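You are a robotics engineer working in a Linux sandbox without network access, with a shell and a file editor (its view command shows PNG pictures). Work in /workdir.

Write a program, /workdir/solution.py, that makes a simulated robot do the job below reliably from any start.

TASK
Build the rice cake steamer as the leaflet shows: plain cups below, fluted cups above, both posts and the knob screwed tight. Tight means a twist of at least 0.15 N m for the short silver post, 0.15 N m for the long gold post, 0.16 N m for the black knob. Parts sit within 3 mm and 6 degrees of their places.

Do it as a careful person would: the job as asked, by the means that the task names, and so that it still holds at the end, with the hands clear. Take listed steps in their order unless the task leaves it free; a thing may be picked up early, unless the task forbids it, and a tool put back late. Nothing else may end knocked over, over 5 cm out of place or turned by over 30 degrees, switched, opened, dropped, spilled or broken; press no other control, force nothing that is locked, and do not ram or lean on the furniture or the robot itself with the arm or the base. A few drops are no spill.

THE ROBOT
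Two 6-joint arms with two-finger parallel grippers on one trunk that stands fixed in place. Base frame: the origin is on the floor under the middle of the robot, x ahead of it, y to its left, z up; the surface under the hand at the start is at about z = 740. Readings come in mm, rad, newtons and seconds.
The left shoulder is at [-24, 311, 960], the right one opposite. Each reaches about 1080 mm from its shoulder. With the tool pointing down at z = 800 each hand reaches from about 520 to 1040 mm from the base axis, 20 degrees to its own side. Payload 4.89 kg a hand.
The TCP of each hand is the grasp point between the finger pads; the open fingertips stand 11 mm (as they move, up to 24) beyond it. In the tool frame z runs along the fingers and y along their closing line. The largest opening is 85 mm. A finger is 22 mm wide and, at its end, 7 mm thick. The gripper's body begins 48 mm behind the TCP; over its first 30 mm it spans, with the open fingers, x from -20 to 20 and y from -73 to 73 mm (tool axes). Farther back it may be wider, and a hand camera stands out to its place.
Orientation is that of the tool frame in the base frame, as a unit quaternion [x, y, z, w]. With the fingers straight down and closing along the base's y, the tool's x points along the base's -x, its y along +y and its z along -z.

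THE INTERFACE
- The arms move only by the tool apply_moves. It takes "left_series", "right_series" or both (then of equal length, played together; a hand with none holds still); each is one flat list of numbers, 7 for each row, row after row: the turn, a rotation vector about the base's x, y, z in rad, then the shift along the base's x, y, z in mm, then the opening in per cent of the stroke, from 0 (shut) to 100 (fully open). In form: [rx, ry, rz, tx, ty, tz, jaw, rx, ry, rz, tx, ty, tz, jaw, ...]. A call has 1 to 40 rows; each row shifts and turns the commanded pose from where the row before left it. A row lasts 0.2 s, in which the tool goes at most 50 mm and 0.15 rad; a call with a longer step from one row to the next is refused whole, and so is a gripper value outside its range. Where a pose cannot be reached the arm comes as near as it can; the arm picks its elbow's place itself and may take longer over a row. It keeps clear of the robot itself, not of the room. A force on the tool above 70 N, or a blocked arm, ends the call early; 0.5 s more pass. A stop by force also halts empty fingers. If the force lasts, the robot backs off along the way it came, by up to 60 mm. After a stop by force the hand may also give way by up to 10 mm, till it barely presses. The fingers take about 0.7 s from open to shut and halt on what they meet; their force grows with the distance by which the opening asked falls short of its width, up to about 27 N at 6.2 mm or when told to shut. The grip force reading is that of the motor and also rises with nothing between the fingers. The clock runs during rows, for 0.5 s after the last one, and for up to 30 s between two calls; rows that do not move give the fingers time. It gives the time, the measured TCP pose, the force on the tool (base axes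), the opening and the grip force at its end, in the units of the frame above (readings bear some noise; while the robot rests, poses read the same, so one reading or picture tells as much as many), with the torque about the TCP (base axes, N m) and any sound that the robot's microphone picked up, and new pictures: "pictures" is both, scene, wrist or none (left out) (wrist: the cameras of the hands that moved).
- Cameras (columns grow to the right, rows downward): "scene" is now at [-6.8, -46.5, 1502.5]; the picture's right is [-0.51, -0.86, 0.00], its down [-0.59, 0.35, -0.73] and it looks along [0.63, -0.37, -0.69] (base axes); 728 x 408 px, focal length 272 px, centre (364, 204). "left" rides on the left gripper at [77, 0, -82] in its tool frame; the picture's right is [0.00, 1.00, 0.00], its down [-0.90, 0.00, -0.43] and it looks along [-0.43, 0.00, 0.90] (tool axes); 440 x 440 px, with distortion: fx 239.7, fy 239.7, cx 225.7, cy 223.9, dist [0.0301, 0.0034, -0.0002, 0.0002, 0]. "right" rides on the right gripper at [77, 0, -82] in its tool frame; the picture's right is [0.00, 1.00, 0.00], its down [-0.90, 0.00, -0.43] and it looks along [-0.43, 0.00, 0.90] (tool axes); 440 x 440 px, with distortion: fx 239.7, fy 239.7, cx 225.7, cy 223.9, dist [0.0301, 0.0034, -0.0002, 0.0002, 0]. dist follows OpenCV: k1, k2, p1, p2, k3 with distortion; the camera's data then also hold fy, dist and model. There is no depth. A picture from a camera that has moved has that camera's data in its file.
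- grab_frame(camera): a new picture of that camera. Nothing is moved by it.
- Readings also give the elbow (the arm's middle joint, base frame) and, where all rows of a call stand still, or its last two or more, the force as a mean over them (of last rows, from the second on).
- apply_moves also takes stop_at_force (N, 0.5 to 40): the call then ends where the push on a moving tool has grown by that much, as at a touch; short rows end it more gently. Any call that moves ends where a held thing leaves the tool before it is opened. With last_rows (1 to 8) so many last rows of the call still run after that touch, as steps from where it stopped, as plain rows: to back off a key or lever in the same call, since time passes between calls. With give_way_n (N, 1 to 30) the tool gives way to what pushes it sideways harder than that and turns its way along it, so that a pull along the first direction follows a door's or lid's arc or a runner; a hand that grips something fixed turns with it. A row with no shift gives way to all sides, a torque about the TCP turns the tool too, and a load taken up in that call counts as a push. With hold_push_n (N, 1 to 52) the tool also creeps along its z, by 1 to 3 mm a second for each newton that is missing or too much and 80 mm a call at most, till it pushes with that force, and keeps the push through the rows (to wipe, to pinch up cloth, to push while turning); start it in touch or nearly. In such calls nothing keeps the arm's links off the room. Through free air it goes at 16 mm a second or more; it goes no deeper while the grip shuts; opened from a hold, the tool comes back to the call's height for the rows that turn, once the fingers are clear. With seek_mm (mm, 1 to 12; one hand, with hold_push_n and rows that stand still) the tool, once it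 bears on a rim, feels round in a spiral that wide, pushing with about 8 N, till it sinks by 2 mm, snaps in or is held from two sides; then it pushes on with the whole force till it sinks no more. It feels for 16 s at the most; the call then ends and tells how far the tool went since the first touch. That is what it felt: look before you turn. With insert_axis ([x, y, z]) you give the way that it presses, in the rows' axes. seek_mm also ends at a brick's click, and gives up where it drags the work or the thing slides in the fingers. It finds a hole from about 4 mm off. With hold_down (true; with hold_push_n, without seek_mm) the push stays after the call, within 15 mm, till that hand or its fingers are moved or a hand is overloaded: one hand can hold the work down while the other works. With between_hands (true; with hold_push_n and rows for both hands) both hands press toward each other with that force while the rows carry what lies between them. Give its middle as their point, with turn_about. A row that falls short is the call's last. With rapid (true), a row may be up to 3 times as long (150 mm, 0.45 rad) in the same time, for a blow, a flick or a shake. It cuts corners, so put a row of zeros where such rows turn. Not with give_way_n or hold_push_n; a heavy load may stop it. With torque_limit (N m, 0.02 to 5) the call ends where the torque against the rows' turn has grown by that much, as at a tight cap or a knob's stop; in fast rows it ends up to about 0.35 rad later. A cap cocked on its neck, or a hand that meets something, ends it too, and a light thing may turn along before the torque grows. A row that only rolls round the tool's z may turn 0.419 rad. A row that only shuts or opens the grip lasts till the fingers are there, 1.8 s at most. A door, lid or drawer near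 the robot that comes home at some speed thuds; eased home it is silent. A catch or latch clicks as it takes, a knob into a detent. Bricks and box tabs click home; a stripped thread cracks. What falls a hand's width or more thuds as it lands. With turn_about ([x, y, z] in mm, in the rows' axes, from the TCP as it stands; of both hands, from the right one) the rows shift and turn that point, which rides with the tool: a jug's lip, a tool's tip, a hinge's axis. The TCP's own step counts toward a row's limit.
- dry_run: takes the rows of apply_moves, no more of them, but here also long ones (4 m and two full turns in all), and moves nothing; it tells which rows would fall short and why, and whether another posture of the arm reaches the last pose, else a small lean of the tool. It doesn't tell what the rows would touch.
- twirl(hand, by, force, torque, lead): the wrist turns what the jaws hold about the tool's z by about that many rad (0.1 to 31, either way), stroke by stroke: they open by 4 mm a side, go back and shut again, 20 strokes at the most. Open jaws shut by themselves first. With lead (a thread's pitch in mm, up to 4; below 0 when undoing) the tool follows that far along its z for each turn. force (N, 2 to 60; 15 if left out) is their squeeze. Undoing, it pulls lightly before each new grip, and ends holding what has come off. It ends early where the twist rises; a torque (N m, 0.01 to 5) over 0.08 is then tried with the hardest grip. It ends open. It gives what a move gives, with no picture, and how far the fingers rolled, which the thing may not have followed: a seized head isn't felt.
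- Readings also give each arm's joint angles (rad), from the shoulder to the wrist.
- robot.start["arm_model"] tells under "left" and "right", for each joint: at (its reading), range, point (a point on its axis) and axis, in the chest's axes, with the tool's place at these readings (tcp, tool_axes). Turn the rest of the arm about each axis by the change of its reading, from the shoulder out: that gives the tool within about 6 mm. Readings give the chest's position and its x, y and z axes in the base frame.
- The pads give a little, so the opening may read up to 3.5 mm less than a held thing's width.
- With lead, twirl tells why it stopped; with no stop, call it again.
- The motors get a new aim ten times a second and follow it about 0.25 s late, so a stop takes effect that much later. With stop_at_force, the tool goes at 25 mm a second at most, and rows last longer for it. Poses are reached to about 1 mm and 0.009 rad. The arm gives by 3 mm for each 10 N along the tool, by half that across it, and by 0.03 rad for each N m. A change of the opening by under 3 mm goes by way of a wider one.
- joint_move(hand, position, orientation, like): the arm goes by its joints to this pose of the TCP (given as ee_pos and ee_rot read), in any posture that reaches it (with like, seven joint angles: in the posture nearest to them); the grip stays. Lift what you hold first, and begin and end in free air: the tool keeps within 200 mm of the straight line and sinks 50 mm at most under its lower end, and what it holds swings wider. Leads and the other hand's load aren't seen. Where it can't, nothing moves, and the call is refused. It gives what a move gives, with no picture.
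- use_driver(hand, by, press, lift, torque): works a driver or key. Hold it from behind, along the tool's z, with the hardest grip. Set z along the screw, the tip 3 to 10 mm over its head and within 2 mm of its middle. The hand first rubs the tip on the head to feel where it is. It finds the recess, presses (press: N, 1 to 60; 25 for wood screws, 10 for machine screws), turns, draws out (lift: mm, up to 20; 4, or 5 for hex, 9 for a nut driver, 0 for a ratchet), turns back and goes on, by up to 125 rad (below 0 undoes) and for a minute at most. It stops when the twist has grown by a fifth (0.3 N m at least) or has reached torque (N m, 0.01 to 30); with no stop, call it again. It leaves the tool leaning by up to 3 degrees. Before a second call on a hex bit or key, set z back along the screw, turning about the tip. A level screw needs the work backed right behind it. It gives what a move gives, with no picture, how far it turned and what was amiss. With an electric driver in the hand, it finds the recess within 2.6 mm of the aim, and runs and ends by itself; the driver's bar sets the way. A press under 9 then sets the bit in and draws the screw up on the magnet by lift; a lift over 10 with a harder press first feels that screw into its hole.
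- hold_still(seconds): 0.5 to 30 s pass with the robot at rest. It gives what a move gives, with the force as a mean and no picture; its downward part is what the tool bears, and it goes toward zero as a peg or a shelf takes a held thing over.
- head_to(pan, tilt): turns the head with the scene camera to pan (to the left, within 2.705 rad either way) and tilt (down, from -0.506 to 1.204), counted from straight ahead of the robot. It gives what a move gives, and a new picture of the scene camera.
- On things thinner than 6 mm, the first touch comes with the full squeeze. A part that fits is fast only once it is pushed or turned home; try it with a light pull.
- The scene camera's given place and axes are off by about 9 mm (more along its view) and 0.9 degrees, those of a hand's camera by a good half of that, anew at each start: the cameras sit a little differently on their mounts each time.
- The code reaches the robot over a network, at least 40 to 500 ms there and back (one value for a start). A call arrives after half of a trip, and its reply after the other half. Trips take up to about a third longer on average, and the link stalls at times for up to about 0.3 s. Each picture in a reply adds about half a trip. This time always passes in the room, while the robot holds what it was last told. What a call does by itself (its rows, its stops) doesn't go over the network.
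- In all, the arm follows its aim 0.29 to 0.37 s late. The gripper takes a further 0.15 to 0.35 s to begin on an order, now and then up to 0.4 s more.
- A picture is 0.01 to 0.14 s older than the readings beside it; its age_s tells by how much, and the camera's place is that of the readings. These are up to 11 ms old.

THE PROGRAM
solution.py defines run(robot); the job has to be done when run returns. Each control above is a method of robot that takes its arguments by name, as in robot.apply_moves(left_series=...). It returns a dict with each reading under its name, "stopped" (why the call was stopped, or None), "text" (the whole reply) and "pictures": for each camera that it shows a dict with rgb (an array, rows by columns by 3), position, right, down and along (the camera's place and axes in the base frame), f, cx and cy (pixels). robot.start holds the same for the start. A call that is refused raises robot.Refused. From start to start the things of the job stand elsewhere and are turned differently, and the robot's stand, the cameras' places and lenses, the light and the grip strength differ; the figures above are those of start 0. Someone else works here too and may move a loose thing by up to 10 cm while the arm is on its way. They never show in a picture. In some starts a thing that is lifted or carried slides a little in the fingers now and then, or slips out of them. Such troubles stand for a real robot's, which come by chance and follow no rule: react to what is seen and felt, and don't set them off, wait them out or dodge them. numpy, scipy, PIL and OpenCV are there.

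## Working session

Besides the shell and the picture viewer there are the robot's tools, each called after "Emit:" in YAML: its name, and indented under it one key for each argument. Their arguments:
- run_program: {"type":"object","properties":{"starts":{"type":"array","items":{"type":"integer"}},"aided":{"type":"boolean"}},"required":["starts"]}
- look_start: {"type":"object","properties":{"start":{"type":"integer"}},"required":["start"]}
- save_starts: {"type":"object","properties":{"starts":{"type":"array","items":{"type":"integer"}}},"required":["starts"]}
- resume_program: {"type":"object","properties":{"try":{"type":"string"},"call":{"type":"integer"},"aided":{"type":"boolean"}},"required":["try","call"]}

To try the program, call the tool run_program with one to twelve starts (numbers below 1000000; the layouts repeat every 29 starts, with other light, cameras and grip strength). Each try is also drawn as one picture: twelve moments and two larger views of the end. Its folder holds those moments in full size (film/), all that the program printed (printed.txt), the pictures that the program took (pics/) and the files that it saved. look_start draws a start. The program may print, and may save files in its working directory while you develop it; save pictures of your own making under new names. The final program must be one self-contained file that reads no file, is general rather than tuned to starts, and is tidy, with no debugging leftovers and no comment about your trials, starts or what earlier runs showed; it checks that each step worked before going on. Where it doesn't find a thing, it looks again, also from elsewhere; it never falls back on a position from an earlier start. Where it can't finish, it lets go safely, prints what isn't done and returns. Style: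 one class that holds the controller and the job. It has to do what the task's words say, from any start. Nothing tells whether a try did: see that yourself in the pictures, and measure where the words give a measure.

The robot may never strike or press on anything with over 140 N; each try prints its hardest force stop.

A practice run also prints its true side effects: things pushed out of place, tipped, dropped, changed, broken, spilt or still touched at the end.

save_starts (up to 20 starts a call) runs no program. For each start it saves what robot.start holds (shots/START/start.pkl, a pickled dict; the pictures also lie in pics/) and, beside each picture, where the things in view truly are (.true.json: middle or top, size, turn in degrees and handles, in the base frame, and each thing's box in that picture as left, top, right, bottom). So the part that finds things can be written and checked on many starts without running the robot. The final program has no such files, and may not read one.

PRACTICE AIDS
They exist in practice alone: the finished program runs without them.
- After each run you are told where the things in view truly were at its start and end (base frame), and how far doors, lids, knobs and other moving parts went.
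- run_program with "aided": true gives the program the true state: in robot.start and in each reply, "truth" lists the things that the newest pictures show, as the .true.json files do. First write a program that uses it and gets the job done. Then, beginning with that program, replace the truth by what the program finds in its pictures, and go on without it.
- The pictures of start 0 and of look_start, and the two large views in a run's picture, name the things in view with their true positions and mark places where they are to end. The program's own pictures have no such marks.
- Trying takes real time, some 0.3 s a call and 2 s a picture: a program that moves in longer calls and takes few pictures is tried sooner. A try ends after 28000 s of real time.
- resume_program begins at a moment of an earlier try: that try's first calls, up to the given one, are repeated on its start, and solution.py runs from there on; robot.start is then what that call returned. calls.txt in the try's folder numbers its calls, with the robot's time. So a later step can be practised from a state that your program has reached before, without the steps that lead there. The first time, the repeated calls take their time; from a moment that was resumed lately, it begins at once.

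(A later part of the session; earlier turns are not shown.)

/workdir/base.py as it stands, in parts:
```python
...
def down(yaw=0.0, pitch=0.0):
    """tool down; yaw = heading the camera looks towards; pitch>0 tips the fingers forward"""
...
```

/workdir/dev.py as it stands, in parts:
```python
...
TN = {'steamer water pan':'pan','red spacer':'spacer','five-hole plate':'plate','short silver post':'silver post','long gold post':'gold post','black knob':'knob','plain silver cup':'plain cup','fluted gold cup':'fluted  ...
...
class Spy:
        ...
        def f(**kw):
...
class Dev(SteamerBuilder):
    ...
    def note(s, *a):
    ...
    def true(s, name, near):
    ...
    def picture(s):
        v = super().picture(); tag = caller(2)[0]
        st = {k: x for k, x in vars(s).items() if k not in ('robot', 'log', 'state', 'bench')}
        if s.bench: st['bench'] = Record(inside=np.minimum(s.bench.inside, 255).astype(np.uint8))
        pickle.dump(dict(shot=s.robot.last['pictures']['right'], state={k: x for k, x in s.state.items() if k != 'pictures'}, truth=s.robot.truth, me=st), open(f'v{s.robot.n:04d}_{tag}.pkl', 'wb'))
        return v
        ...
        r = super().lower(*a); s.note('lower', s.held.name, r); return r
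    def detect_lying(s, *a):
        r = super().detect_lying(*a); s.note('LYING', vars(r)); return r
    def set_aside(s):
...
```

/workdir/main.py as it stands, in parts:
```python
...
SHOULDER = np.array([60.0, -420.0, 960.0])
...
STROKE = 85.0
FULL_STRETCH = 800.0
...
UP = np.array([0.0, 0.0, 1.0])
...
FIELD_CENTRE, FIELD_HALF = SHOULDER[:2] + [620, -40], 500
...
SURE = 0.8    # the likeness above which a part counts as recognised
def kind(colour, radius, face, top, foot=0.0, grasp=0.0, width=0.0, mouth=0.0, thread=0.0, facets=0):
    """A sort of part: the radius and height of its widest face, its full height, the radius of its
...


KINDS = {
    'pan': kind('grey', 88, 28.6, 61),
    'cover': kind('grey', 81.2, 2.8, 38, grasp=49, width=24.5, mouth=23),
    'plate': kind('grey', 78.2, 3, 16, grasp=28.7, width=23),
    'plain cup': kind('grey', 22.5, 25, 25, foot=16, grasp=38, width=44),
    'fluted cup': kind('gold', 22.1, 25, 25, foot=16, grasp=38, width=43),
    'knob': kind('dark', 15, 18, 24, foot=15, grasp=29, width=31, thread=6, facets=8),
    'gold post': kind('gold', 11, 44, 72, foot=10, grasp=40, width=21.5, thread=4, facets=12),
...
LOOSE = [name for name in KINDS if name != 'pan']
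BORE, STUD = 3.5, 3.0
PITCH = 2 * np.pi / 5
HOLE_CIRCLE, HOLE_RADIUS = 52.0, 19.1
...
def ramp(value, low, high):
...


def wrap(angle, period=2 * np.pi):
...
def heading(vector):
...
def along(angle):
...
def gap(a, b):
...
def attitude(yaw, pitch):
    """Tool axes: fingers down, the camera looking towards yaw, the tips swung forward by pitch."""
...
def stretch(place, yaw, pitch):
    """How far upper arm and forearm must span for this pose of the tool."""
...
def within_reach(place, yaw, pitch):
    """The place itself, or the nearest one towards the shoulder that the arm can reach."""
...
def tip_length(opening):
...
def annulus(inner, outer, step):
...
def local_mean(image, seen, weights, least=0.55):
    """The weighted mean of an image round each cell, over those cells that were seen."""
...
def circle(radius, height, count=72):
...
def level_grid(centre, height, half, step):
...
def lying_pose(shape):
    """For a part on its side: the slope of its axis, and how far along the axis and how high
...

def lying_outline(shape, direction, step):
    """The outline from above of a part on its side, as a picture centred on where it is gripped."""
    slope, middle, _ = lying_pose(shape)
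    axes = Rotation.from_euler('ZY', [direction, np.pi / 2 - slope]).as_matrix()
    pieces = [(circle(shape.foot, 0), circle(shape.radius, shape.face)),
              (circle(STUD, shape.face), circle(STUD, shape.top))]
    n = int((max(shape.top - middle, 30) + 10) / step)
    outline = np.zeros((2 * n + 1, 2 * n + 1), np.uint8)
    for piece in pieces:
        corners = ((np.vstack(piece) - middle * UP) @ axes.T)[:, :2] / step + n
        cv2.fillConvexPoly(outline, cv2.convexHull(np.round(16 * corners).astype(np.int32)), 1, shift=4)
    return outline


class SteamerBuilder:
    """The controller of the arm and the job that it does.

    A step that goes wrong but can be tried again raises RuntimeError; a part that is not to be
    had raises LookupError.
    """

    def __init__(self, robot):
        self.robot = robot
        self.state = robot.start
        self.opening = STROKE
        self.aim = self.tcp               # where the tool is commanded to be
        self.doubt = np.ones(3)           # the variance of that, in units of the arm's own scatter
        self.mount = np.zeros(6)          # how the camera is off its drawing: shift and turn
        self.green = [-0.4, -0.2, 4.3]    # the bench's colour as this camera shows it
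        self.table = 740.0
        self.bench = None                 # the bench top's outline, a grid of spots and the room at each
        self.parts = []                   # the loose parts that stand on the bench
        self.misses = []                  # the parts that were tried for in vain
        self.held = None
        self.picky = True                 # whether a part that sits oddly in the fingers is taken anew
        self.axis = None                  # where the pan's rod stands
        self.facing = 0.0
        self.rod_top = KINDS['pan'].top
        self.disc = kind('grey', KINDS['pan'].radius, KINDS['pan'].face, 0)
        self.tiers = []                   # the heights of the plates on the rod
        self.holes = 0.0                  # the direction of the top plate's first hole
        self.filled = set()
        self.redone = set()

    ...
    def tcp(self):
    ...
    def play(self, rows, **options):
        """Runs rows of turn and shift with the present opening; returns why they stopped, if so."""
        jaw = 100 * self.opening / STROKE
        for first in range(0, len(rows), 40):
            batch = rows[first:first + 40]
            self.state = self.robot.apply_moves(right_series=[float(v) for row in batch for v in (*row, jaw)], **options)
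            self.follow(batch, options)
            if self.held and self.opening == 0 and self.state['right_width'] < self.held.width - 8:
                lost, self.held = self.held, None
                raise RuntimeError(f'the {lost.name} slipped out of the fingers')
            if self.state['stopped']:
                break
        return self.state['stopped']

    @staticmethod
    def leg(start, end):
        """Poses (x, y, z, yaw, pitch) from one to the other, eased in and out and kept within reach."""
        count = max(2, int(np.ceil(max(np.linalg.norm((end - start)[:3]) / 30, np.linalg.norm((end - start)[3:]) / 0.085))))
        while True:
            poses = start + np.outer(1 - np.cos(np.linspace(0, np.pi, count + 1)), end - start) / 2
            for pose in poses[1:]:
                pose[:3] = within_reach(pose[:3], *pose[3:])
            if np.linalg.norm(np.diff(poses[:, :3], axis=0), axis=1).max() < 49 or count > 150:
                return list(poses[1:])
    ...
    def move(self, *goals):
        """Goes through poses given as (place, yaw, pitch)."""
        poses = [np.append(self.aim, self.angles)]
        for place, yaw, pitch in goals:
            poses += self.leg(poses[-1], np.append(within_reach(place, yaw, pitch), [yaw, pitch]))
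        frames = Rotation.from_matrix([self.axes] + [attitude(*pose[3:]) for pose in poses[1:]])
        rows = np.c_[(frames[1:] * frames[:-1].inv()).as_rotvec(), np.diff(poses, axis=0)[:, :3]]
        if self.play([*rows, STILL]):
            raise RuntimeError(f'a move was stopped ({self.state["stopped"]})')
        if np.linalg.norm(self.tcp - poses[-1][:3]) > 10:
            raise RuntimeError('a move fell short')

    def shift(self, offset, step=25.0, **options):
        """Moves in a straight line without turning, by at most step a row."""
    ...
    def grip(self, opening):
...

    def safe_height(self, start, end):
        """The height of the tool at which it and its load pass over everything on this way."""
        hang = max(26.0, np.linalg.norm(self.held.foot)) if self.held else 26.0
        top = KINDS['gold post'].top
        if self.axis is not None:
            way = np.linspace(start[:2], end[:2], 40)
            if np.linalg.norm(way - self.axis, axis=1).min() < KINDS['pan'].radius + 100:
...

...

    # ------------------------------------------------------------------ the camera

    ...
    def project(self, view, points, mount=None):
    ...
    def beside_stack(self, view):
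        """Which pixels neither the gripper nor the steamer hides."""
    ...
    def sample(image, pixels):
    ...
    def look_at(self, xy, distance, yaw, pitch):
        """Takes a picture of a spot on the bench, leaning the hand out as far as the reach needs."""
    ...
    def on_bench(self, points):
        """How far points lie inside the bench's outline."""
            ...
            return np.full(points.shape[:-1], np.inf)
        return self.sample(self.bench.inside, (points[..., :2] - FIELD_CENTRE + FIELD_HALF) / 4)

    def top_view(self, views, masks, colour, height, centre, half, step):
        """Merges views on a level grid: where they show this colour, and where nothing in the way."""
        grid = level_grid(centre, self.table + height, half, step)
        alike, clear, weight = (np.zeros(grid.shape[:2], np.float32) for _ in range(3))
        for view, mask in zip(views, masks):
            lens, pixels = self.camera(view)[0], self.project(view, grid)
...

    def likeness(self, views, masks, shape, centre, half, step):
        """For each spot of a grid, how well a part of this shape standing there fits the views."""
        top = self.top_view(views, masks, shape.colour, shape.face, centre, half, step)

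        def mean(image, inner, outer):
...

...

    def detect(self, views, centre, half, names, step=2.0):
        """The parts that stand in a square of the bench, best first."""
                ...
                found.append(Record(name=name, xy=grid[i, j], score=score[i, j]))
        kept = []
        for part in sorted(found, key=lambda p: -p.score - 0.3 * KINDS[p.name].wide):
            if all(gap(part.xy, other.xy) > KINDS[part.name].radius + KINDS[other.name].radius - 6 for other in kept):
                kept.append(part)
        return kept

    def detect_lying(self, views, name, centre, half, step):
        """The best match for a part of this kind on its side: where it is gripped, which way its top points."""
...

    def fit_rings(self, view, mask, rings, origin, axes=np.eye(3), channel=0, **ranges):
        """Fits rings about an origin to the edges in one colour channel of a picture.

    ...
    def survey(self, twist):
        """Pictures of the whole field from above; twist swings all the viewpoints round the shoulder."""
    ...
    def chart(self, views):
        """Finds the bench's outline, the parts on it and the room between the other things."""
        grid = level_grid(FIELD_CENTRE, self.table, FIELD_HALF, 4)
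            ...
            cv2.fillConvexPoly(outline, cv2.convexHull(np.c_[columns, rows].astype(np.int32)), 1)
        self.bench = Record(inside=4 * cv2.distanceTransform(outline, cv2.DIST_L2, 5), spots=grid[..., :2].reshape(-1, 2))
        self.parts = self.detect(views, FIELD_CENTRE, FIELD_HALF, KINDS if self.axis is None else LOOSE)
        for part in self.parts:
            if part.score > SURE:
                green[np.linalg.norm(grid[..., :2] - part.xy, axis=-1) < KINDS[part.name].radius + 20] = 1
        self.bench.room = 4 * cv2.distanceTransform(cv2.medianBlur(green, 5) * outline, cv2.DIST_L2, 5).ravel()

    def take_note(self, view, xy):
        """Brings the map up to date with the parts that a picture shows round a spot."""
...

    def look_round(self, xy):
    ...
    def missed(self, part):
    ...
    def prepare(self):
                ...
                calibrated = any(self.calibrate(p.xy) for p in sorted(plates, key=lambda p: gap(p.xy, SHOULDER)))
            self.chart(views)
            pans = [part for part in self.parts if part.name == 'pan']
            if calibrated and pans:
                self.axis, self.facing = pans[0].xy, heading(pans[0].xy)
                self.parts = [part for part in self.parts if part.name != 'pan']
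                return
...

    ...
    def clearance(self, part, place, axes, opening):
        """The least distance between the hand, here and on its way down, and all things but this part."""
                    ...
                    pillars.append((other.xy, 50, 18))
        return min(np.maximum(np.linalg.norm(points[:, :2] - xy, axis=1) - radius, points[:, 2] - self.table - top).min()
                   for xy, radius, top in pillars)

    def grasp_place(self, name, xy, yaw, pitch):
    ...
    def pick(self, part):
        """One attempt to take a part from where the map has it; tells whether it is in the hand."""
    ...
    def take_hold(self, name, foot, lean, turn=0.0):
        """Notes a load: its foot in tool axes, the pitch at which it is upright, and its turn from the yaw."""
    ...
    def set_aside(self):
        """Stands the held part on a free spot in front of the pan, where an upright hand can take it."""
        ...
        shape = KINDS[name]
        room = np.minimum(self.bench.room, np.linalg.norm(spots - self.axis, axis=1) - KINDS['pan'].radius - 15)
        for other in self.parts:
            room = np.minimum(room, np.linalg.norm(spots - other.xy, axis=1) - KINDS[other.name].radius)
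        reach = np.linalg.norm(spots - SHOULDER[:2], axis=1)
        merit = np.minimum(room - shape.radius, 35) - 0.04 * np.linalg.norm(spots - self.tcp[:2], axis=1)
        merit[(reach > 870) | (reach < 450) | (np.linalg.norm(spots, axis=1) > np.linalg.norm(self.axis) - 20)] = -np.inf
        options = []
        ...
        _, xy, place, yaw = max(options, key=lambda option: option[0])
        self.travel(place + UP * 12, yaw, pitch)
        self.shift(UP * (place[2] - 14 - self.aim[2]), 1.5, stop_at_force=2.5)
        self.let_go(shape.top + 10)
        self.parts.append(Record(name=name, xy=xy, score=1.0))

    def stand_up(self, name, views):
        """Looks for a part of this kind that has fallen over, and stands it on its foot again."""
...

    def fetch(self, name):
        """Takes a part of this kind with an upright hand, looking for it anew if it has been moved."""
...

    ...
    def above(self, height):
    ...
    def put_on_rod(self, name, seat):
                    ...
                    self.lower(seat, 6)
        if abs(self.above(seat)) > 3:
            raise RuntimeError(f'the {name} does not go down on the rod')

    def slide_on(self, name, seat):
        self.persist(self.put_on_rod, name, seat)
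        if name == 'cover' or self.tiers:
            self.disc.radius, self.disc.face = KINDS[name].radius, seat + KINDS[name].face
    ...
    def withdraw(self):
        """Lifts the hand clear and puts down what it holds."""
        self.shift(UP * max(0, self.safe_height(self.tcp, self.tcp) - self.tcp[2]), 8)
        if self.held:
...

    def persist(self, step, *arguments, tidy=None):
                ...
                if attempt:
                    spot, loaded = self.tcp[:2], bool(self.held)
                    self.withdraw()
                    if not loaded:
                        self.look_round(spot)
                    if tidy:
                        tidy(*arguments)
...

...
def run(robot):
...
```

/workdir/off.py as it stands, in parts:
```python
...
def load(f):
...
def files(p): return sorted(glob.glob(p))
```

View /workdir/pics/m1.png

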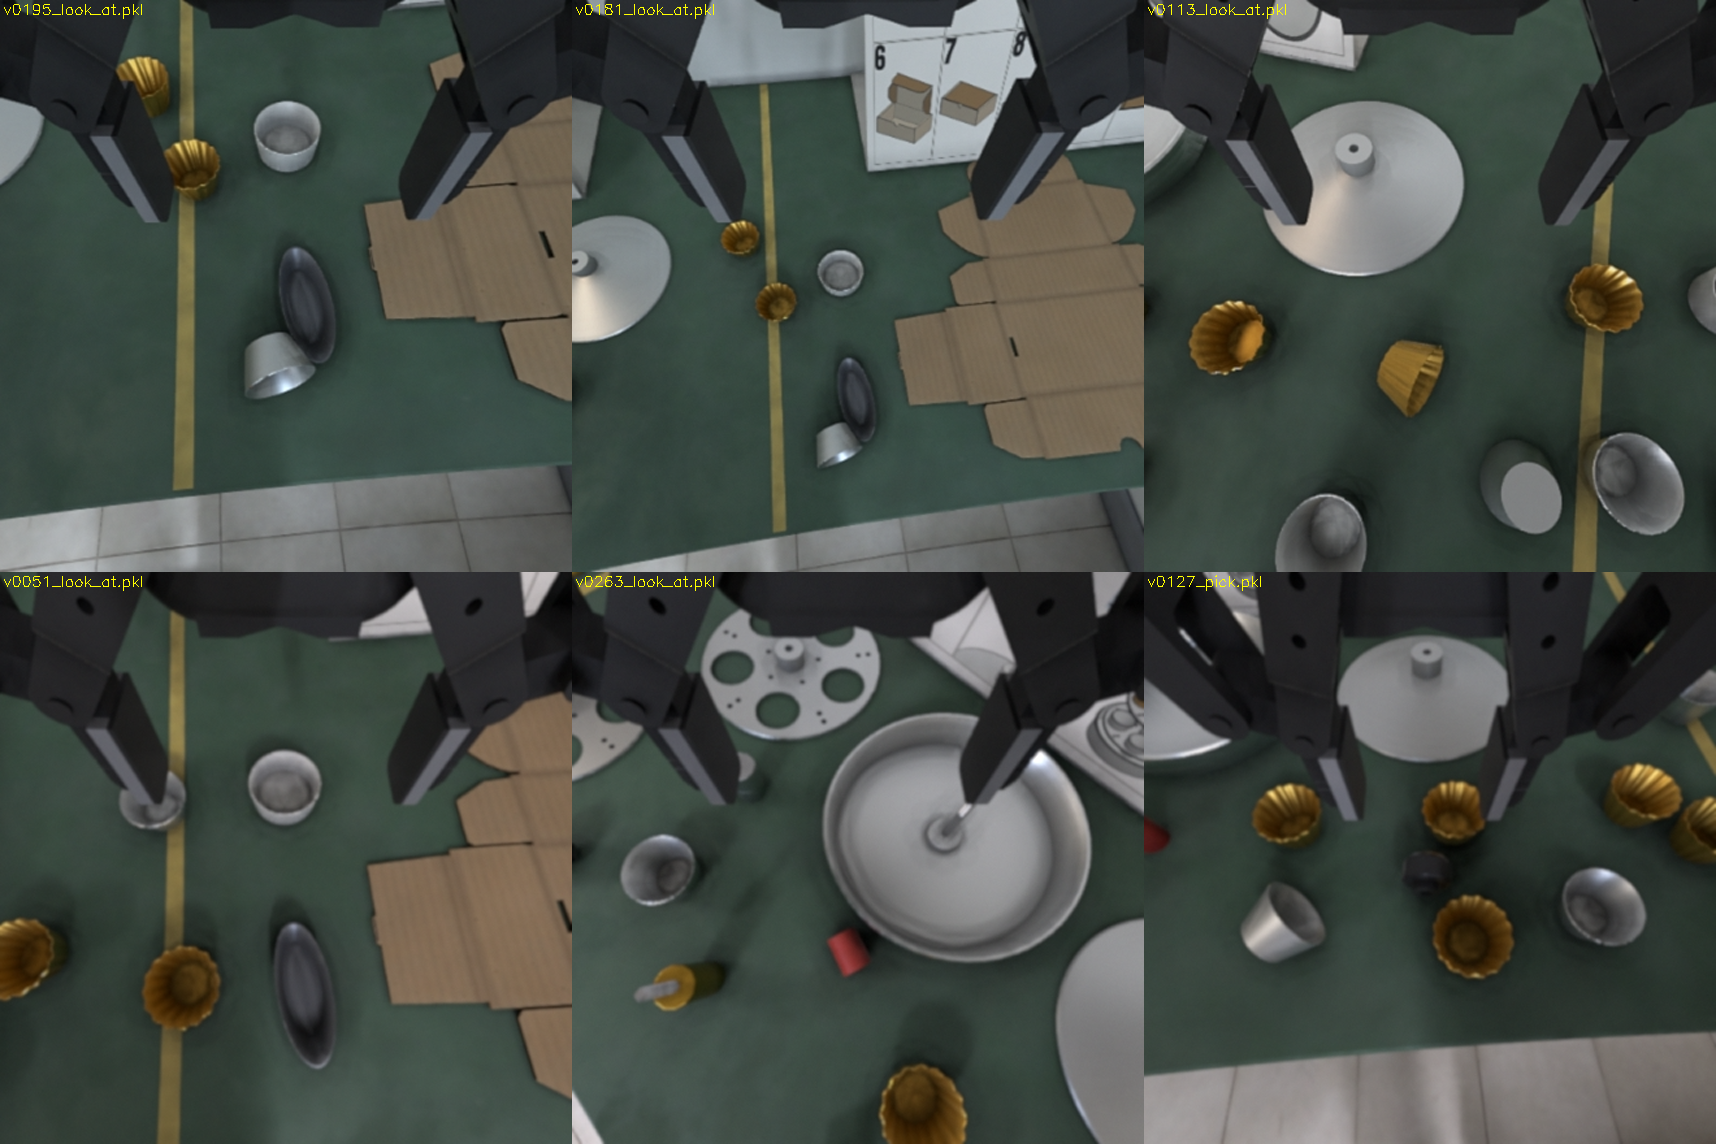

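```bash
cd /workdir && cat > t1.py <<'E'
from off import *
b,v=load('runs/023_start21/v0195_look_at.pkl')
print([(t['name'],t['centre'],t.get('size')) for t in v.truth])
vs=[load(f)[1] for f in files('runs/023_start21/v01[89]*look_at.pkl')[:7]]
print(files('runs/023_start21/v01[89]*look_at.pkl')[:7])
for t in v.truth:
    if t['name'] not in TN and t['size'][0]<70:
        g,s=b.likeness(vs,[b.beside_stack(x) for x in vs],KINDS['plain cup'],np.array(t['centre'][:2]),60,2.)
        print(t['name'],s.max(),g.reshape(-1,2)[s.argmax()])
E
python t1.py; cat dev.py | head -0; grep -h -o '"name": "[^"]*"' shots/*/pics/*.true.json shots/*/*.true.json 2>/dev/null | sort | uniq -c | sort -rn | head -30
```

```text
[('steamer water pan', [777.0, -462.0, 770.0], [174.0, 174.0, 61.0]), ('red spacer', [777.0, -462.0, 760.0], [20.0, 20.0, 24.0]), ('five-hole plate', [946.0, -330.0, 748.0], [156.0, 156.0, 16.0]), ('plain silver cup', [745.0, -421.0, 774.0], [45.0, 45.0, 26.0]), ('plain silver cup', [728.0, -479.0, 775.0], [45.0, 45.0, 26.0]), ('plain silver cup', [807.0, -419.0, 774.0], [45.0, 45.0, 26.0]), ('plain silver cup', [280.0, -669.0, 758.0], [45.0, 45.0, 26.0]), ('five-hole plate', [777.0, -462.0, 780.0], [156.0, 156.0, 16.0]), ('fluted gold cup', [818.0, -287.0, 753.0], [45.0, 45.0, 26.0]), ('fluted gold cup', [587.0, -469.0, 753.0], [45.0, 45.0, 26.0]), ('fluted gold cup', [421.0, -738.0, 753.0], [45.0, 45.0, 26.0]), ('fluted gold cup', [542.0, -523.0, 753.0], [45.0, 45.0, 26.0]), ('fluted gold cup', [511.0, -772.0, 753.0], [45.0, 45.0, 26.0]), ('cone drip cover', [621.0, -637.0, 759.0], [164.0, 164.0, 38.0]), ('short silver post', [777.0, -462.0, 819.0], [22.0, 22.0, 63.0]), ('long gold post', [693.0, -315.0, 776.0], [22.0, 22.0, 72.0])]
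['runs/023_start21/v0181_look_at.pkl', 'runs/023_start21/v0183_look_at.pkl', 'runs/023_start21/v0185_look_at.pkl', 'runs/023_start21/v0187_look_at.pkl', 'runs/023_start21/v0189_look_at.pkl', 'runs/023_start21/v0191_look_at.pkl', 'runs/023_start21/v0193_look_at.pkl']
    435 "name": "plain silver cup"
    435 "name": "fluted gold cup"
    174 "name": "five-hole plate"
     87 "name": "steamer water pan"
     87 "name": "short silver post"
     87 "name": "red spacer"
     87 "name": "cone drip cover"
```

```bash
cd /workdir && cat > t1.py <<'E'
from off import *
import sys
b,v=load('runs/023_start21/v0195_look_at.pkl')
vs=[load(f)[1] for f in files('runs/023_start21/v01[89]*look_at.pkl')[:7]]
g=level_grid(np.array([400,-700.]),765,300,1.0)
ims=[]
for x in (vs[0],vs[2],v):
    ims.append(b.sample(x.rgb,b.project(x,g))[:,:,::-1])
cv2.imwrite('pics/m1.png',np.hstack(ims))
for c in ([380,-830],[268,-888]):
  for views in (vs,[v]):
    g,s=b.likeness(views,[b.beside_stack(x) for x in views],KINDS['plain cup'],np.array(c,float),60,2.)
    print(s.max(),g.reshape(-1,2)[s.argmax()])
print(b.on_bench(np.array([[[380,-830.],[268,-888]]])))
E
python t1.py
```

```text
0.5701311 [ 386. -804.]
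0.601253 [ 374. -798.]
0.726828 [ 264. -888.]
0.0015266617 [ 328. -904.]
[[137.  19.]][ WARN:0@1.703] global loadsave.cpp:1063 imwrite_ Unsupported depth image for selected encoder is fallbacked to CV_8U.
```

View /workdir/pics/m1.png

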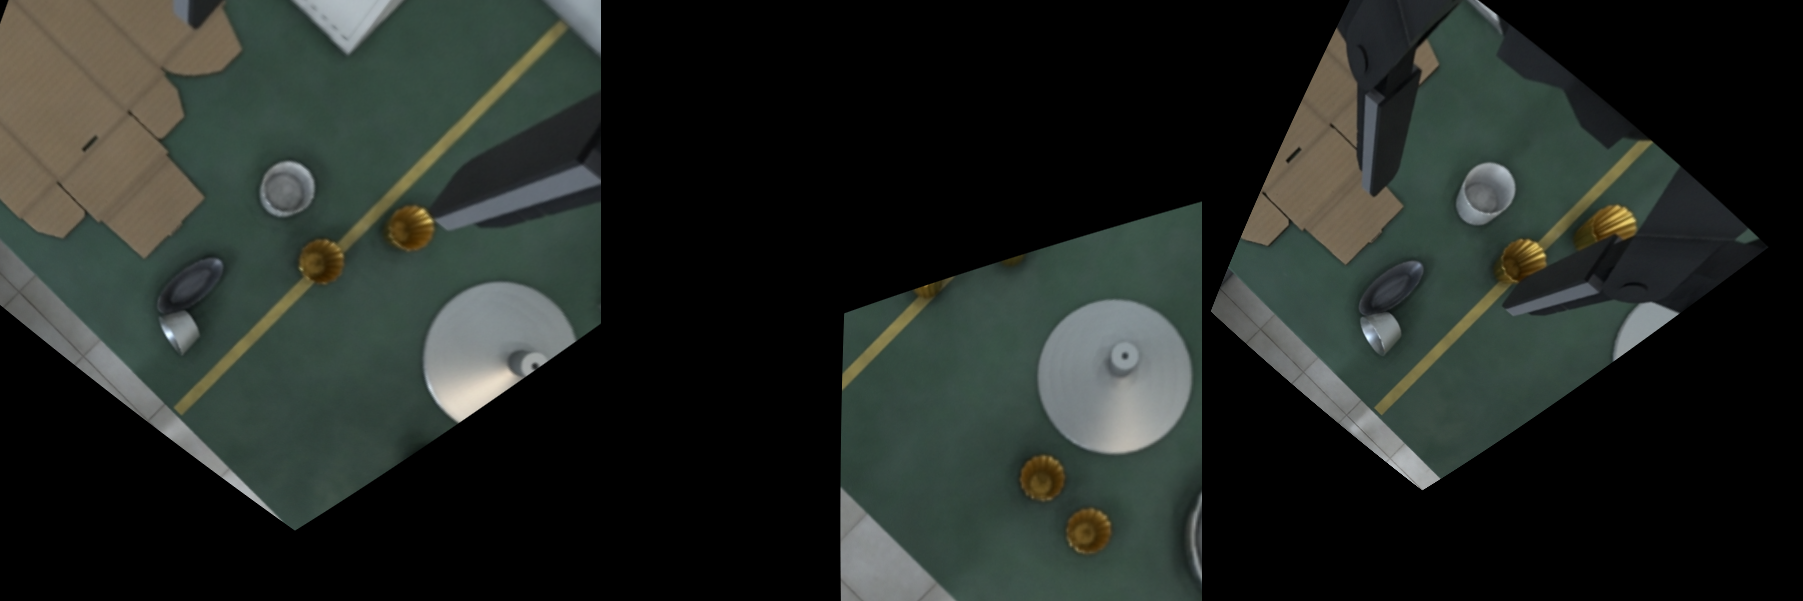

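```bash
cd /workdir && python - <<'E'
s=open('main.py').read()
def rep(a,b,n=1):
    global s
    assert s.count(a)==n,(s.count(a),a)
    s=s.replace(a,b)
def between(a,b,new):
    global s
    i=s.index(a); j=s.index(b,i); s=s[:i]+new+s[j:]

rep("'knob': kind('dark', 15, 18, 24, foot=15,","'knob': kind('dark', 15, 18, 24, foot=8.5,")
between("def lying_outline","class SteamerBuilder",'''def lying_outline(shape, direction, step):
    """The outline from above of a part on its side, as a picture centred on where it is gripped."""
    slope, middle, _ = lying_pose(shape)
    axes = Rotation.from_euler('ZY', [direction, np.pi / 2 - slope]).as_matrix()
    pieces = [(circle(shape.foot, 0), circle(shape.radius, shape.face)),
              (circle(STUD, shape.face), circle(STUD, shape.top))]
    if shape is KINDS['knob']:
        pieces = [(circle(shape.foot, 0), circle(shape.foot, KNOB_NECK)),
                  (circle(shape.radius, KNOB_NECK), circle(shape.radius, shape.top))]
    n = int((max(shape.top - middle, 30) + 10) / step)
    outline = np.zeros((2 * n + 1, 2 * n + 1), np.uint8)
    for piece in pieces:
        corners = ((np.vstack(piece) - middle * UP) @ axes.T)[:, :2] / step + n
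        cv2.fillConvexPoly(outline, cv2.convexHull(np.round(16 * corners).astype(np.int32)), 1, shift=4)
    return outline


def resting_ways(name, step):
    """How a small part may come to rest when it is dropped: the way, the height at which it is
    widest, and its outline from above for each direction of its top."""
    shape = KINDS[name]
    disc = {0.0: np.pad(annulus(0, shape.radius, step) > 0.5, int(8 / step)).astype(np.uint8)}
    directions = np.radians(np.arange(0, 360, 6 * step))
    yield 'lying', lying_pose(shape)[2], {angle: lying_outline(shape, angle, step) for angle in directions}
    if name == 'knob':
        yield 'upturned', shape.top, disc
    if 'cup' in name:
        yield 'upturned', 0, disc
        yield 'heaped', shape.top + 6, disc
        yield 'heaped', shape.top + 20, disc


''')
rep("BORE, STUD = 3.5, 3.0\n","BORE, STUD, KNOB_NECK = 3.5, 3.0, 7.0\n")
rep("        self.bench = None                 # the bench top's outline, a grid of spots and the room at each\n",
    "        self.bench = None                 # for a grid of spots, the distances to its edge and to foreign things\n")
rep("        self.held = None\n        self.picky","        self.held = None\n        self.lost = None                  # the kind of the part that has just been dropped\n        self.picky")
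rep('''                lost, self.held = self.held, None
                raise RuntimeError(f'the {lost.name} slipped out of the fingers')
''','''                self.lost, self.held = self.held.name, None
                raise RuntimeError(f'the {self.lost} slipped out of the fingers')
''')
between("    @staticmethod\n    def leg(","        frames = Rotation.from_matrix([self.axes]",'''    def leg(self, start, end, across):
        """Poses (x, y, z, yaw, pitch) from one to the other, eased in and out and kept within reach.

        A leg across the bench stays low and rises only where things stand in the way.
        """
        poses = np.linspace(start, end, 50)
        if across:
            floor = self.safe_height(poses)
            floor = np.minimum(np.maximum.accumulate(floor), np.maximum.accumulate(floor[::-1])[::-1])
            dip = np.minimum(0, floor - np.linspace(floor[0], floor[-1], len(floor)))
            poses[1:-1, 2] = np.maximum(floor, poses[:, 2] + dip)[1:-1]
        for pose in poses[1:]:
            pose[:3] = within_reach(pose[:3], *pose[3:])
        steps = np.diff(poses, axis=0, prepend=poses[:1])
        rows = np.maximum(np.linalg.norm(steps[:, :3], axis=1) / 30, np.linalg.norm(steps[:, 3:], axis=1) / 0.085).cumsum()
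        marks = rows[-1] * (1 - np.cos(np.linspace(0, np.pi, max(3, int(rows[-1]) + 2))[1:])) / 2
        return list(np.transpose([np.interp(marks, rows, column) for column in poses.T]))

    def move(self, *goals, across=None):
        """Goes through poses given as (place, yaw, pitch); across is the index of a leg across the bench."""
        poses = [np.append(self.aim, self.angles)]
        for index, (place, yaw, pitch) in enumerate(goals):
            poses += self.leg(poses[-1], np.append(within_reach(place, yaw, pitch), [yaw, pitch]), index == across)
''')
between("    def safe_height(","    # ------------------------------------------------------------------ the camera",'''    def safe_height(self, spots):
        """The heights of the tool at which it and its load clear everything round these spots."""
        spots, tallest = np.array(spots)[:, :2], KINDS['gold post'].top
        hang, span, lowest, things = 26.0, 100.0, tallest, []
        if self.held:
            hang, lowest = max(hang, np.linalg.norm(self.held.foot)), KINDS['plain cup'].top
            span = max(KINDS[self.held.name].radius + 25, 45 + 100 * abs(np.sin(self.held.lean)))
            things = [(np.linalg.norm(spots - p.xy, axis=1) - KINDS[p.name].radius, KINDS[p.name].top) for p in self.parts]
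            things.append((self.from_foreign(spots), tallest))
        if self.axis is not None:
            things.append((np.linalg.norm(spots - self.axis, axis=1) - KINDS['pan'].radius, self.rod_top))
        tops = [np.full(len(spots), lowest)] + [top - 1.2 * np.maximum(0, distance - span) for distance, top in things]
        return self.table + np.max(tops, 0) + hang + 15

    def travel(self, place, yaw, pitch):
        """Goes to a pose: up, across the bench and down."""
        first, last = self.safe_height([self.aim, place])
        up = [(np.append(self.aim[:2], first), *self.angles)] if self.aim[2] < first - 3 else []
        over = [(np.append(place[:2], last), yaw, pitch)] if place[2] < last - 3 else []
        self.move(*up, *over, (place, yaw, pitch), across=len(up))

''')
rep('''        return self.sample(self.bench.inside, (points[..., :2] - FIELD_CENTRE + FIELD_HALF) / 4)
''','''        return self.sample(self.bench.inside, (points[..., :2] - FIELD_CENTRE + FIELD_HALF) / 4)

    def from_foreign(self, points):
        """How far points lie from the things on the bench that are not part of the steamer."""
        cells = (points[..., 1::-1] - FIELD_CENTRE[::-1] + FIELD_HALF) / 4
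        return map_coordinates(self.bench.room, np.moveaxis(cells, -1, 0), order=1, mode='nearest')
''')
rep('''    def likeness(self, views, masks, shape, centre, half, step):
        """For each spot of a grid, how well a part of this shape standing there fits the views."""
        top = self.top_view(views, masks, shape.colour, shape.face, centre, half, step)
''','''    def likeness(self, views, masks, shape, centre, half, step, lift=0):
        """For each spot of a grid, how well a part of this shape standing there fits the views."""
        top = self.top_view(views, masks, shape.colour, shape.face + lift, centre, half, step)
''')
between("    def detect_lying(","    def fit_rings(",'''    def fallen_likeness(self, views, name, centre, half, step):
        """For each way and direction in which a dropped part may rest, a grid and how well it fits there."""
        shape, masks = KINDS[name], [self.beside_stack(view) for view in views]
        if shape.wide:
            for lift in (0, 10, 20, 30):
                yield 'heaped', 0.0, *self.likeness(views, masks, shape, centre, half, step, lift)
            return
        for way, height, outlines in resting_ways(name, step):
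            top = self.top_view(views, masks, shape.colour, height, centre, half, step)
            coloured = top.possible * ramp(local_mean(top.alike, top.seen, annulus(0, 7, step)), 0.2, 0.5)
            for direction, outline in outlines.items():
                inside, outside = (step * cv2.distanceTransform(image, cv2.DIST_L2, 5) for image in (outline, 1 - outline))
                yield way, direction, top.xy, (
                    coloured * local_mean(top.seen - top.clear, top.seen, (inside > 0) & (inside < 6), 0.8)
                    * local_mean(top.clear, top.seen, (outside > 1) & (outside < 6), 0.8))

    def detect_fallen(self, views, name, centre, half, step):
        """The best match for a dropped part of this kind, among the things that are not accounted for."""
        best, unknown = Record(score=0.0), None
        for way, direction, grid, score in self.fallen_likeness(views, name, centre, half, step):
            if unknown is None:
                unknown = self.from_foreign(grid) > 5
                for other in self.parts:
                    if other.score > SURE and not self.missed(other):
                        unknown &= np.linalg.norm(grid - other.xy, axis=-1) > min(KINDS[other.name].radius, 25)
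            score = score * unknown
            if score.max() > best.score:
                best = Record(score=score.max(), way=way, direction=direction, xy=grid.reshape(-1, 2)[score.argmax()])
        return best

''')
between("        self.bench = Record(inside=4","    def take_note(",'''        self.bench = Record(inside=4 * cv2.distanceTransform(outline, cv2.DIST_L2, 5), spots=grid[..., :2].reshape(-1, 2))
        self.parts = self.detect(views, FIELD_CENTRE, FIELD_HALF, KINDS)
        free = cv2.medianBlur(green, 5) | (self.bench.inside < 14)
        for part in self.parts:
            free[np.linalg.norm(grid[..., :2] - part.xy, axis=-1) < KINDS[part.name].radius + 20] = 1
        self.bench.room = 4 * cv2.distanceTransform(free, cv2.DIST_L2, 5)

''')
rep('''"""Finds the bench's outline, the parts on it and the room between the other things."""''','''"""Finds the bench's outline, the parts on it and the foreign things."""''')
rep('''        return min(np.maximum(np.linalg.norm(points[:, :2] - xy, axis=1) - radius, points[:, 2] - self.table - top).min()
                   for xy, radius, top in pillars)
''','''        things = [(np.linalg.norm(points[:, :2] - xy, axis=1) - radius, top) for xy, radius, top in pillars]
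        if part is None:
            things.append((self.from_foreign(points) - 4, 35))
        return min(np.maximum(distance, points[:, 2] - self.table - top).min() for distance, top in things)
''')
rep('''        room = np.minimum(self.bench.room, np.linalg.norm(spots - self.axis, axis=1) - KINDS['pan'].radius - 15)
        for other in self.parts:
''','''        room = np.minimum(self.bench.room, self.bench.inside).ravel()
        room = np.minimum(room, np.linalg.norm(spots - self.axis, axis=1) - KINDS['pan'].radius - 15)
        for other in self.parts + self.misses[-3:]:
''')
rep("(reach > 870) | (reach < 450)","(reach > 870) | (reach < 500)")
rep('''        self.travel(place + UP * 12, yaw, pitch)
        self.shift(UP * (place[2] - 14 - self.aim[2]), 1.5, stop_at_force=2.5)
''','''        self.travel(place + UP * 16, yaw, pitch)
        self.shift(UP * (place[2] - 24 - self.aim[2]), 1.8, stop_at_force=2.5)
''')
between("    def stand_up(","    def fetch(",'''    def plan_rescue(self, name, found):
        """How to grip a dropped part so that setting it down brings it nearer to standing.

        Where the hand cannot lean as far as a turn needs, the part is only moved to a better place.
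        """
        shape = KINDS[name]
        slope, middle, height = lying_pose(shape)
        forward, backward, tip = 0.61, 0.61 + slope - np.pi / 2, tip_length(shape.width)
        depth, grasps = 0.0, [(direction, 0.0, 0.0) for direction in np.arange(12) * np.pi / 6]
        if found.way == 'lying':
            depth, top, foot = min(10.0, height - 7.5), found.direction, found.direction + np.pi
            grasps = [(foot, forward, backward), (top, backward, forward), (foot, 0.0, 0.0), (top, 0.0, 0.0)]
        elif found.way == 'upturned':
            height = shape.top - shape.face + 3
            grasps += [(direction, forward, backward) for direction, _, _ in grasps]
        else:
            height = shape.grasp - tip if shape.wide else shape.top + 2
        contact, neutral = np.append(found.xy, self.table + height), heading(found.xy - SHOULDER[:2]) - 0.2
        plans = []
        for direction, pitch, lean in grasps:
            yaw = neutral + wrap(direction - neutral)
            axes = attitude(yaw, pitch)
            place = contact - axes[:, 2] * (tip - depth)
            place[2] += max(0.0, 1.5 + 11 * abs(np.sin(pitch)) + depth * np.cos(pitch) - height)
            wrist = place - 242 * axes[:, 2]
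            if abs(yaw - neutral) > 2.8 or stretch(place + 60 * UP, yaw, pitch) > FULL_STRETCH or pitch and gap(wrist, SHOULDER) < 310:
                continue
            if found.way == 'heaped':
                foot = place - UP * (shape.grasp + 8)
            elif not pitch:
                foot = contact - UP * height
            elif found.way == 'upturned':
                foot = contact - axes @ attitude(yaw, lean).T @ UP * shape.radius
            else:
                foot = contact - middle * np.append(np.cos(slope) * along(found.direction), np.sin(slope))
            room = min(self.clearance(None, place, axes, shape.width + 16), np.linalg.norm(self.axis) + 125 - gap(wrist, [0, 0]), 8)
            plans.append(Record(place=place, yaw=yaw, pitch=pitch, lean=lean, foot=foot,
                                merit=room + (5 + pitch if pitch else -0.3 * abs(yaw - neutral)),
                                last=found.way == 'heaped' or found.way == 'lying' and pitch))
        return max(plans, key=lambda plan: plan.merit, default=None)

    def stand_up(self, name, xy):
        """Handles a part that lies near xy, on its side, upturned or on other things, until it stands."""
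        shape = KINDS[name]
        for _ in range(4):
            self.opening = STROKE
            view = self.look_at(xy, 330 if shape.wide else 220, heading(xy - SHOULDER[:2]), -0.146)
            found = self.detect_fallen([view], name, xy, shape.radius + 55, 0.7)
            if found.score < (0.4 if shape.wide else 0.55):
                return
            self.parts = [part for part in self.parts if gap(part.xy, found.xy) > 20]
            self.misses.append(Record(name=name, xy=found.xy))
            plan = self.plan_rescue(name, found)
            if plan is None:
                return
            self.opening = opening = shape.width + (30 if found.way == 'heaped' else 16)
            self.travel(plan.place + UP * 50, plan.yaw, plan.pitch)
            if self.shift(plan.place - self.aim, 3, stop_at_force=4):
                self.shift(UP * (tip_length(shape.width) - tip_length(opening) + 1))
            if abs(self.grip(0) - shape.width) > 7:
                self.grip(opening)
                return
            self.take_hold(name, self.axes.T @ (plan.foot - plan.place) * [1, 0, 1], plan.lean)
            self.shift(UP * 12, 6)
            self.set_aside()
            if plan.last:
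                return
            xy = self.parts.pop().xy

    def rescue(self, name, views):
        """Looks for a dropped part of this kind, and stands it on the bench again."""
        found = self.detect_fallen(views, name, FIELD_CENTRE, FIELD_HALF, 2.0)
        if found.score > (0.3 if KINDS[name].wide else 0.4):
            self.stand_up(name, found.xy)

''')
rep('''                self.chart(views)
                sure = any(p.name == name and p.score > SURE and not self.missed(p) for p in self.parts)
                if not sure and not KINDS[name].wide:
                    self.stand_up(name, views)
''','''                self.parts = self.detect(views, FIELD_CENTRE, FIELD_HALF, LOOSE)
                if not any(p.name == name and p.score > SURE and not self.missed(p) for p in self.parts):
                    self.rescue(name, views)
''')
rep('''        if abs(self.above(seat)) > 3:
            raise RuntimeError(f'the {name} does not go down on the rod')
''','''        if abs(self.above(seat)) > 3:
            if name == 'knob':    # it looks much the same whichever way up it is
                self.withdraw()
                self.stand_up(name, self.parts.pop().xy)
            raise RuntimeError(f'the {name} does not go down on the rod')
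''')
rep("self.safe_height(self.tcp, self.tcp) - self.tcp[2]","self.safe_height([self.tcp])[0] - self.tcp[2]")
rep('''                    spot, loaded = self.tcp[:2], bool(self.held)
                    self.withdraw()
                    if not loaded:
                        self.look_round(spot)
''','''                    spot, lost, self.lost = self.tcp[:2], self.lost, None
                    self.withdraw()
                    if lost and KINDS[lost].wide:    # it may cover other parts or lean on the pan
                        self.rescue(lost, self.survey(0.0))
                    elif lost:
                        self.look_round(spot)
''')
rep('''        kept = []
        for part in sorted(found,''','''        kept = []
        if self.axis is not None:
            found = [part for part in found if gap(part.xy, self.axis) > KINDS['pan'].radius]
        for part in sorted(found,''')
open('main.py','w').write(s)
d=open('dev.py').read()
d=d.replace("def detect_lying(s, *a):\n        r = super().detect_lying(*a); s.note('LYING', vars(r)); return r","def detect_fallen(s, *a):\n        r = super().detect_fallen(*a); t = s.true(a[1], r.xy) if r.score else None\n        s.note('FALLEN', a[1], *([r.way, float(r.score), np.degrees(r.direction), r.xy] if r.score else []), *(['true', t['centre'], t['tilt']] if t else [])); return r\n    def plan_rescue(s, *a):\n        r = super().plan_rescue(*a); s.note('PLAN', *([r.yaw, float(r.pitch), float(r.merit)] if r else [None])); return r")
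d=d.replace("st['bench'] = Record(inside=np.minimum(s.bench.inside, 255).astype(np.uint8))","st['bench'] = Record(inside=np.minimum(s.bench.inside, 255).astype(np.uint8), room=np.minimum(getattr(s.bench, 'room', 0), 255).astype(np.uint8))")
open('dev.py','w').write(d)
E
cat > tfall.py <<'E'
from off import *
import time
def bench(run):
    fs=files(run+'/v00*look_at.pkl')[:6]; b=load(files(run+'/v*pick.pkl')[0])[0]; b.axis=None; b.bench=None
    b.chart([load(f)[1] for f in fs]); return b.bench
def close(run,n,name,xy):
    b,v=load(files(f'{run}/v{n:04d}*')[0]); b.bench=bench(run); xy=np.array(xy,float)
    b.parts=[p for p in b.parts if gap(p.xy,xy)>25]
    best={}
    for way,d,g,s in b.fallen_likeness([v],name,xy,KINDS[name].radius+55,0.7):
        s=s*(np.linalg.norm(g-xy,axis=-1)<25)
        if s.max()>best.get(way,(0,))[0]: best[way]=(round(float(s.max()),2),round(np.degrees(d)),g.reshape(-1,2)[s.argmax()].round(1))
    print(run[5:],n,name,best)
def far(run,n,name,xy):
    fs=[f for f in files(run+'/v*look_at.pkl') if int(f.split('/v')[1][:4])<=n][-6:]
    b=load(fs[-1])[0]; b.bench=bench(run); vs=[load(f)[1] for f in fs]; t=time.time()
    b.parts=b.detect(vs,FIELD_CENTRE,FIELD_HALF,LOOSE); b.misses=[Record(name=name,xy=np.array(xy,float))]
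    r=b.detect_fallen(vs,name,FIELD_CENTRE,FIELD_HALF,2.0); print('far',run[5:],n,name,vars(r),'want',xy,round(time.time()-t,1))
if __name__=='__main__':
    A,B,C='runs/022_start12','runs/022_start8','runs/023_start21'
    close(C,195,'plain cup',[276,-668]); close(A,51,'plain cup',[342,-662]); close(A,113,'fluted cup',[425,-640]); close(A,206,'plain cup',[342,-659])
    close(B,263,'spacer',[688,-403]); close(B,214,'fluted cup',[437,-619]); close(B,127,'knob',[512,-474]); close(B,179,'plain cup',[553,-394])
    close(A,113,'fluted cup',[500,-560]); close(A,51,'plain cup',[372,-700])
    far(C,193,'plain cup',[276,-668]); far(A,49,'plain cup',[342,-662]); far(A,111,'fluted cup',[425,-640]); far(B,191,'plain cup',[553,-394]); far(B,226,'fluted cup',[437,-619]); far(B,261,'spacer',[688,-403]); far(B,125,'knob',[512,-474]); far(B,49,'plain cup',[0,0])
E
python tfall.py
```

```text
023_start21 195 plain cup {'lying': (0.73, 151, array([ 269.2, -665. ])), 'upturned': (0.62, 0, array([ 279. , -670.6])), 'heaped': (0.47, 0, array([ 274.1, -669.9]))}
022_start12 51 plain cup {'lying': (0.67, 214, array([ 331.7, -665.3])), 'upturned': (0.64, 0, array([ 341.5, -660.4])), 'heaped': (0.36, 0, array([ 348.5, -659. ]))}
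022_start12 113 fluted cup {'lying': (0.91, 210, array([ 419.3, -642.9])), 'upturned': (0.75, 0, array([ 429.1, -636.6])), 'heaped': (0.52, 0, array([ 424.9, -639.4]))}
022_start12 206 plain cup {'lying': (0.61, 311, array([ 350.6, -665.1])), 'upturned': (0.53, 0, array([ 343.6, -656.7])), 'heaped': (0.34, 0, array([ 349.9, -659.5]))}
022_start8 263 spacer {'lying': (0.81, 214, array([ 686.7, -404.3]))}
022_start8 214 fluted cup {'lying': (0.55, 223, array([ 432.7, -623.3])), 'upturned': (0.52, 0, array([ 432. , -621.2])), 'heaped': (0.64, 0, array([ 439.7, -619.1]))}
022_start8 127 knob {'lying': (0.81, 315, array([ 512.7, -476.8])), 'upturned': (0.89, 0, array([ 509.9, -473.3]))}
022_start8 179 plain cup {'lying': (0.72, 8, array([ 561.6, -394.5])), 'upturned': (0.7, 0, array([ 547.6, -387.5])), 'heaped': (0.7, 0, array([ 553.9, -398.7]))}
022_start12 113 fluted cup {'lying': (0.65, 223, array([ 502.7, -555.9])), 'upturned': (0.51, 0, array([ 514.6, -545.4])), 'heaped': (0.92, 0, array([ 503.4, -556.6]))}
022_start12 51 plain cup {'lying': (0.21, 38, array([ 347.7, -705.4])), 'upturned': (0.12, 0, array([ 348.4, -708.2])), 'heaped': (0.14, 0, array([ 347.7, -704.7]))}
far 023_start21 193 plain cup {'score': np.float32(0.51652277), 'way': 'lying', 'direction': np.float64(2.722713633111154), 'xy': array([ 272., -668.])} want [276, -668] 13.6
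far 022_start12 49 plain cup {'score': np.float32(0.5191036), 'way': 'lying', 'direction': np.float64(2.722713633111154), 'xy': array([ 778., -164.])} want [342, -662] 12.1
far 022_start12 111 fluted cup {'score': np.float32(0.7820536), 'way': 'lying', 'direction': np.float64(3.5604716740684323), 'xy': array([ 418., -642.])} want [425, -640] 12.1
far 022_start8 191 plain cup {'score': np.float32(0.7166131), 'way': 'lying', 'direction': np.float64(4.60766922526503), 'xy': array([ 550., -404.])} want [553, -394] 10.7
far 022_start8 226 fluted cup {'score': np.float32(0.5819842), 'way': 'heaped', 'direction': 0.0, 'xy': array([ 436., -620.])} want [437, -619] 10.9
far 022_start8 261 spacer {'score': np.float32(0.5647252), 'way': 'lying', 'direction': np.float64(0.6283185307179586), 'xy': array([ 688., -402.])} want [688, -403] 10.4
far 022_start8 125 knob {'score': np.float32(0.7084496), 'way': 'lying', 'direction': np.float64(5.235987755982989), 'xy': array([ 512., -474.])} want [512, -474] 10.8
far 022_start8 49 plain cup {'score': np.float32(0.53112656), 'way': 'lying', 'direction': np.float64(2.722713633111154), 'xy': array([ 816., -136.])} want [0, 0] 11.4
```

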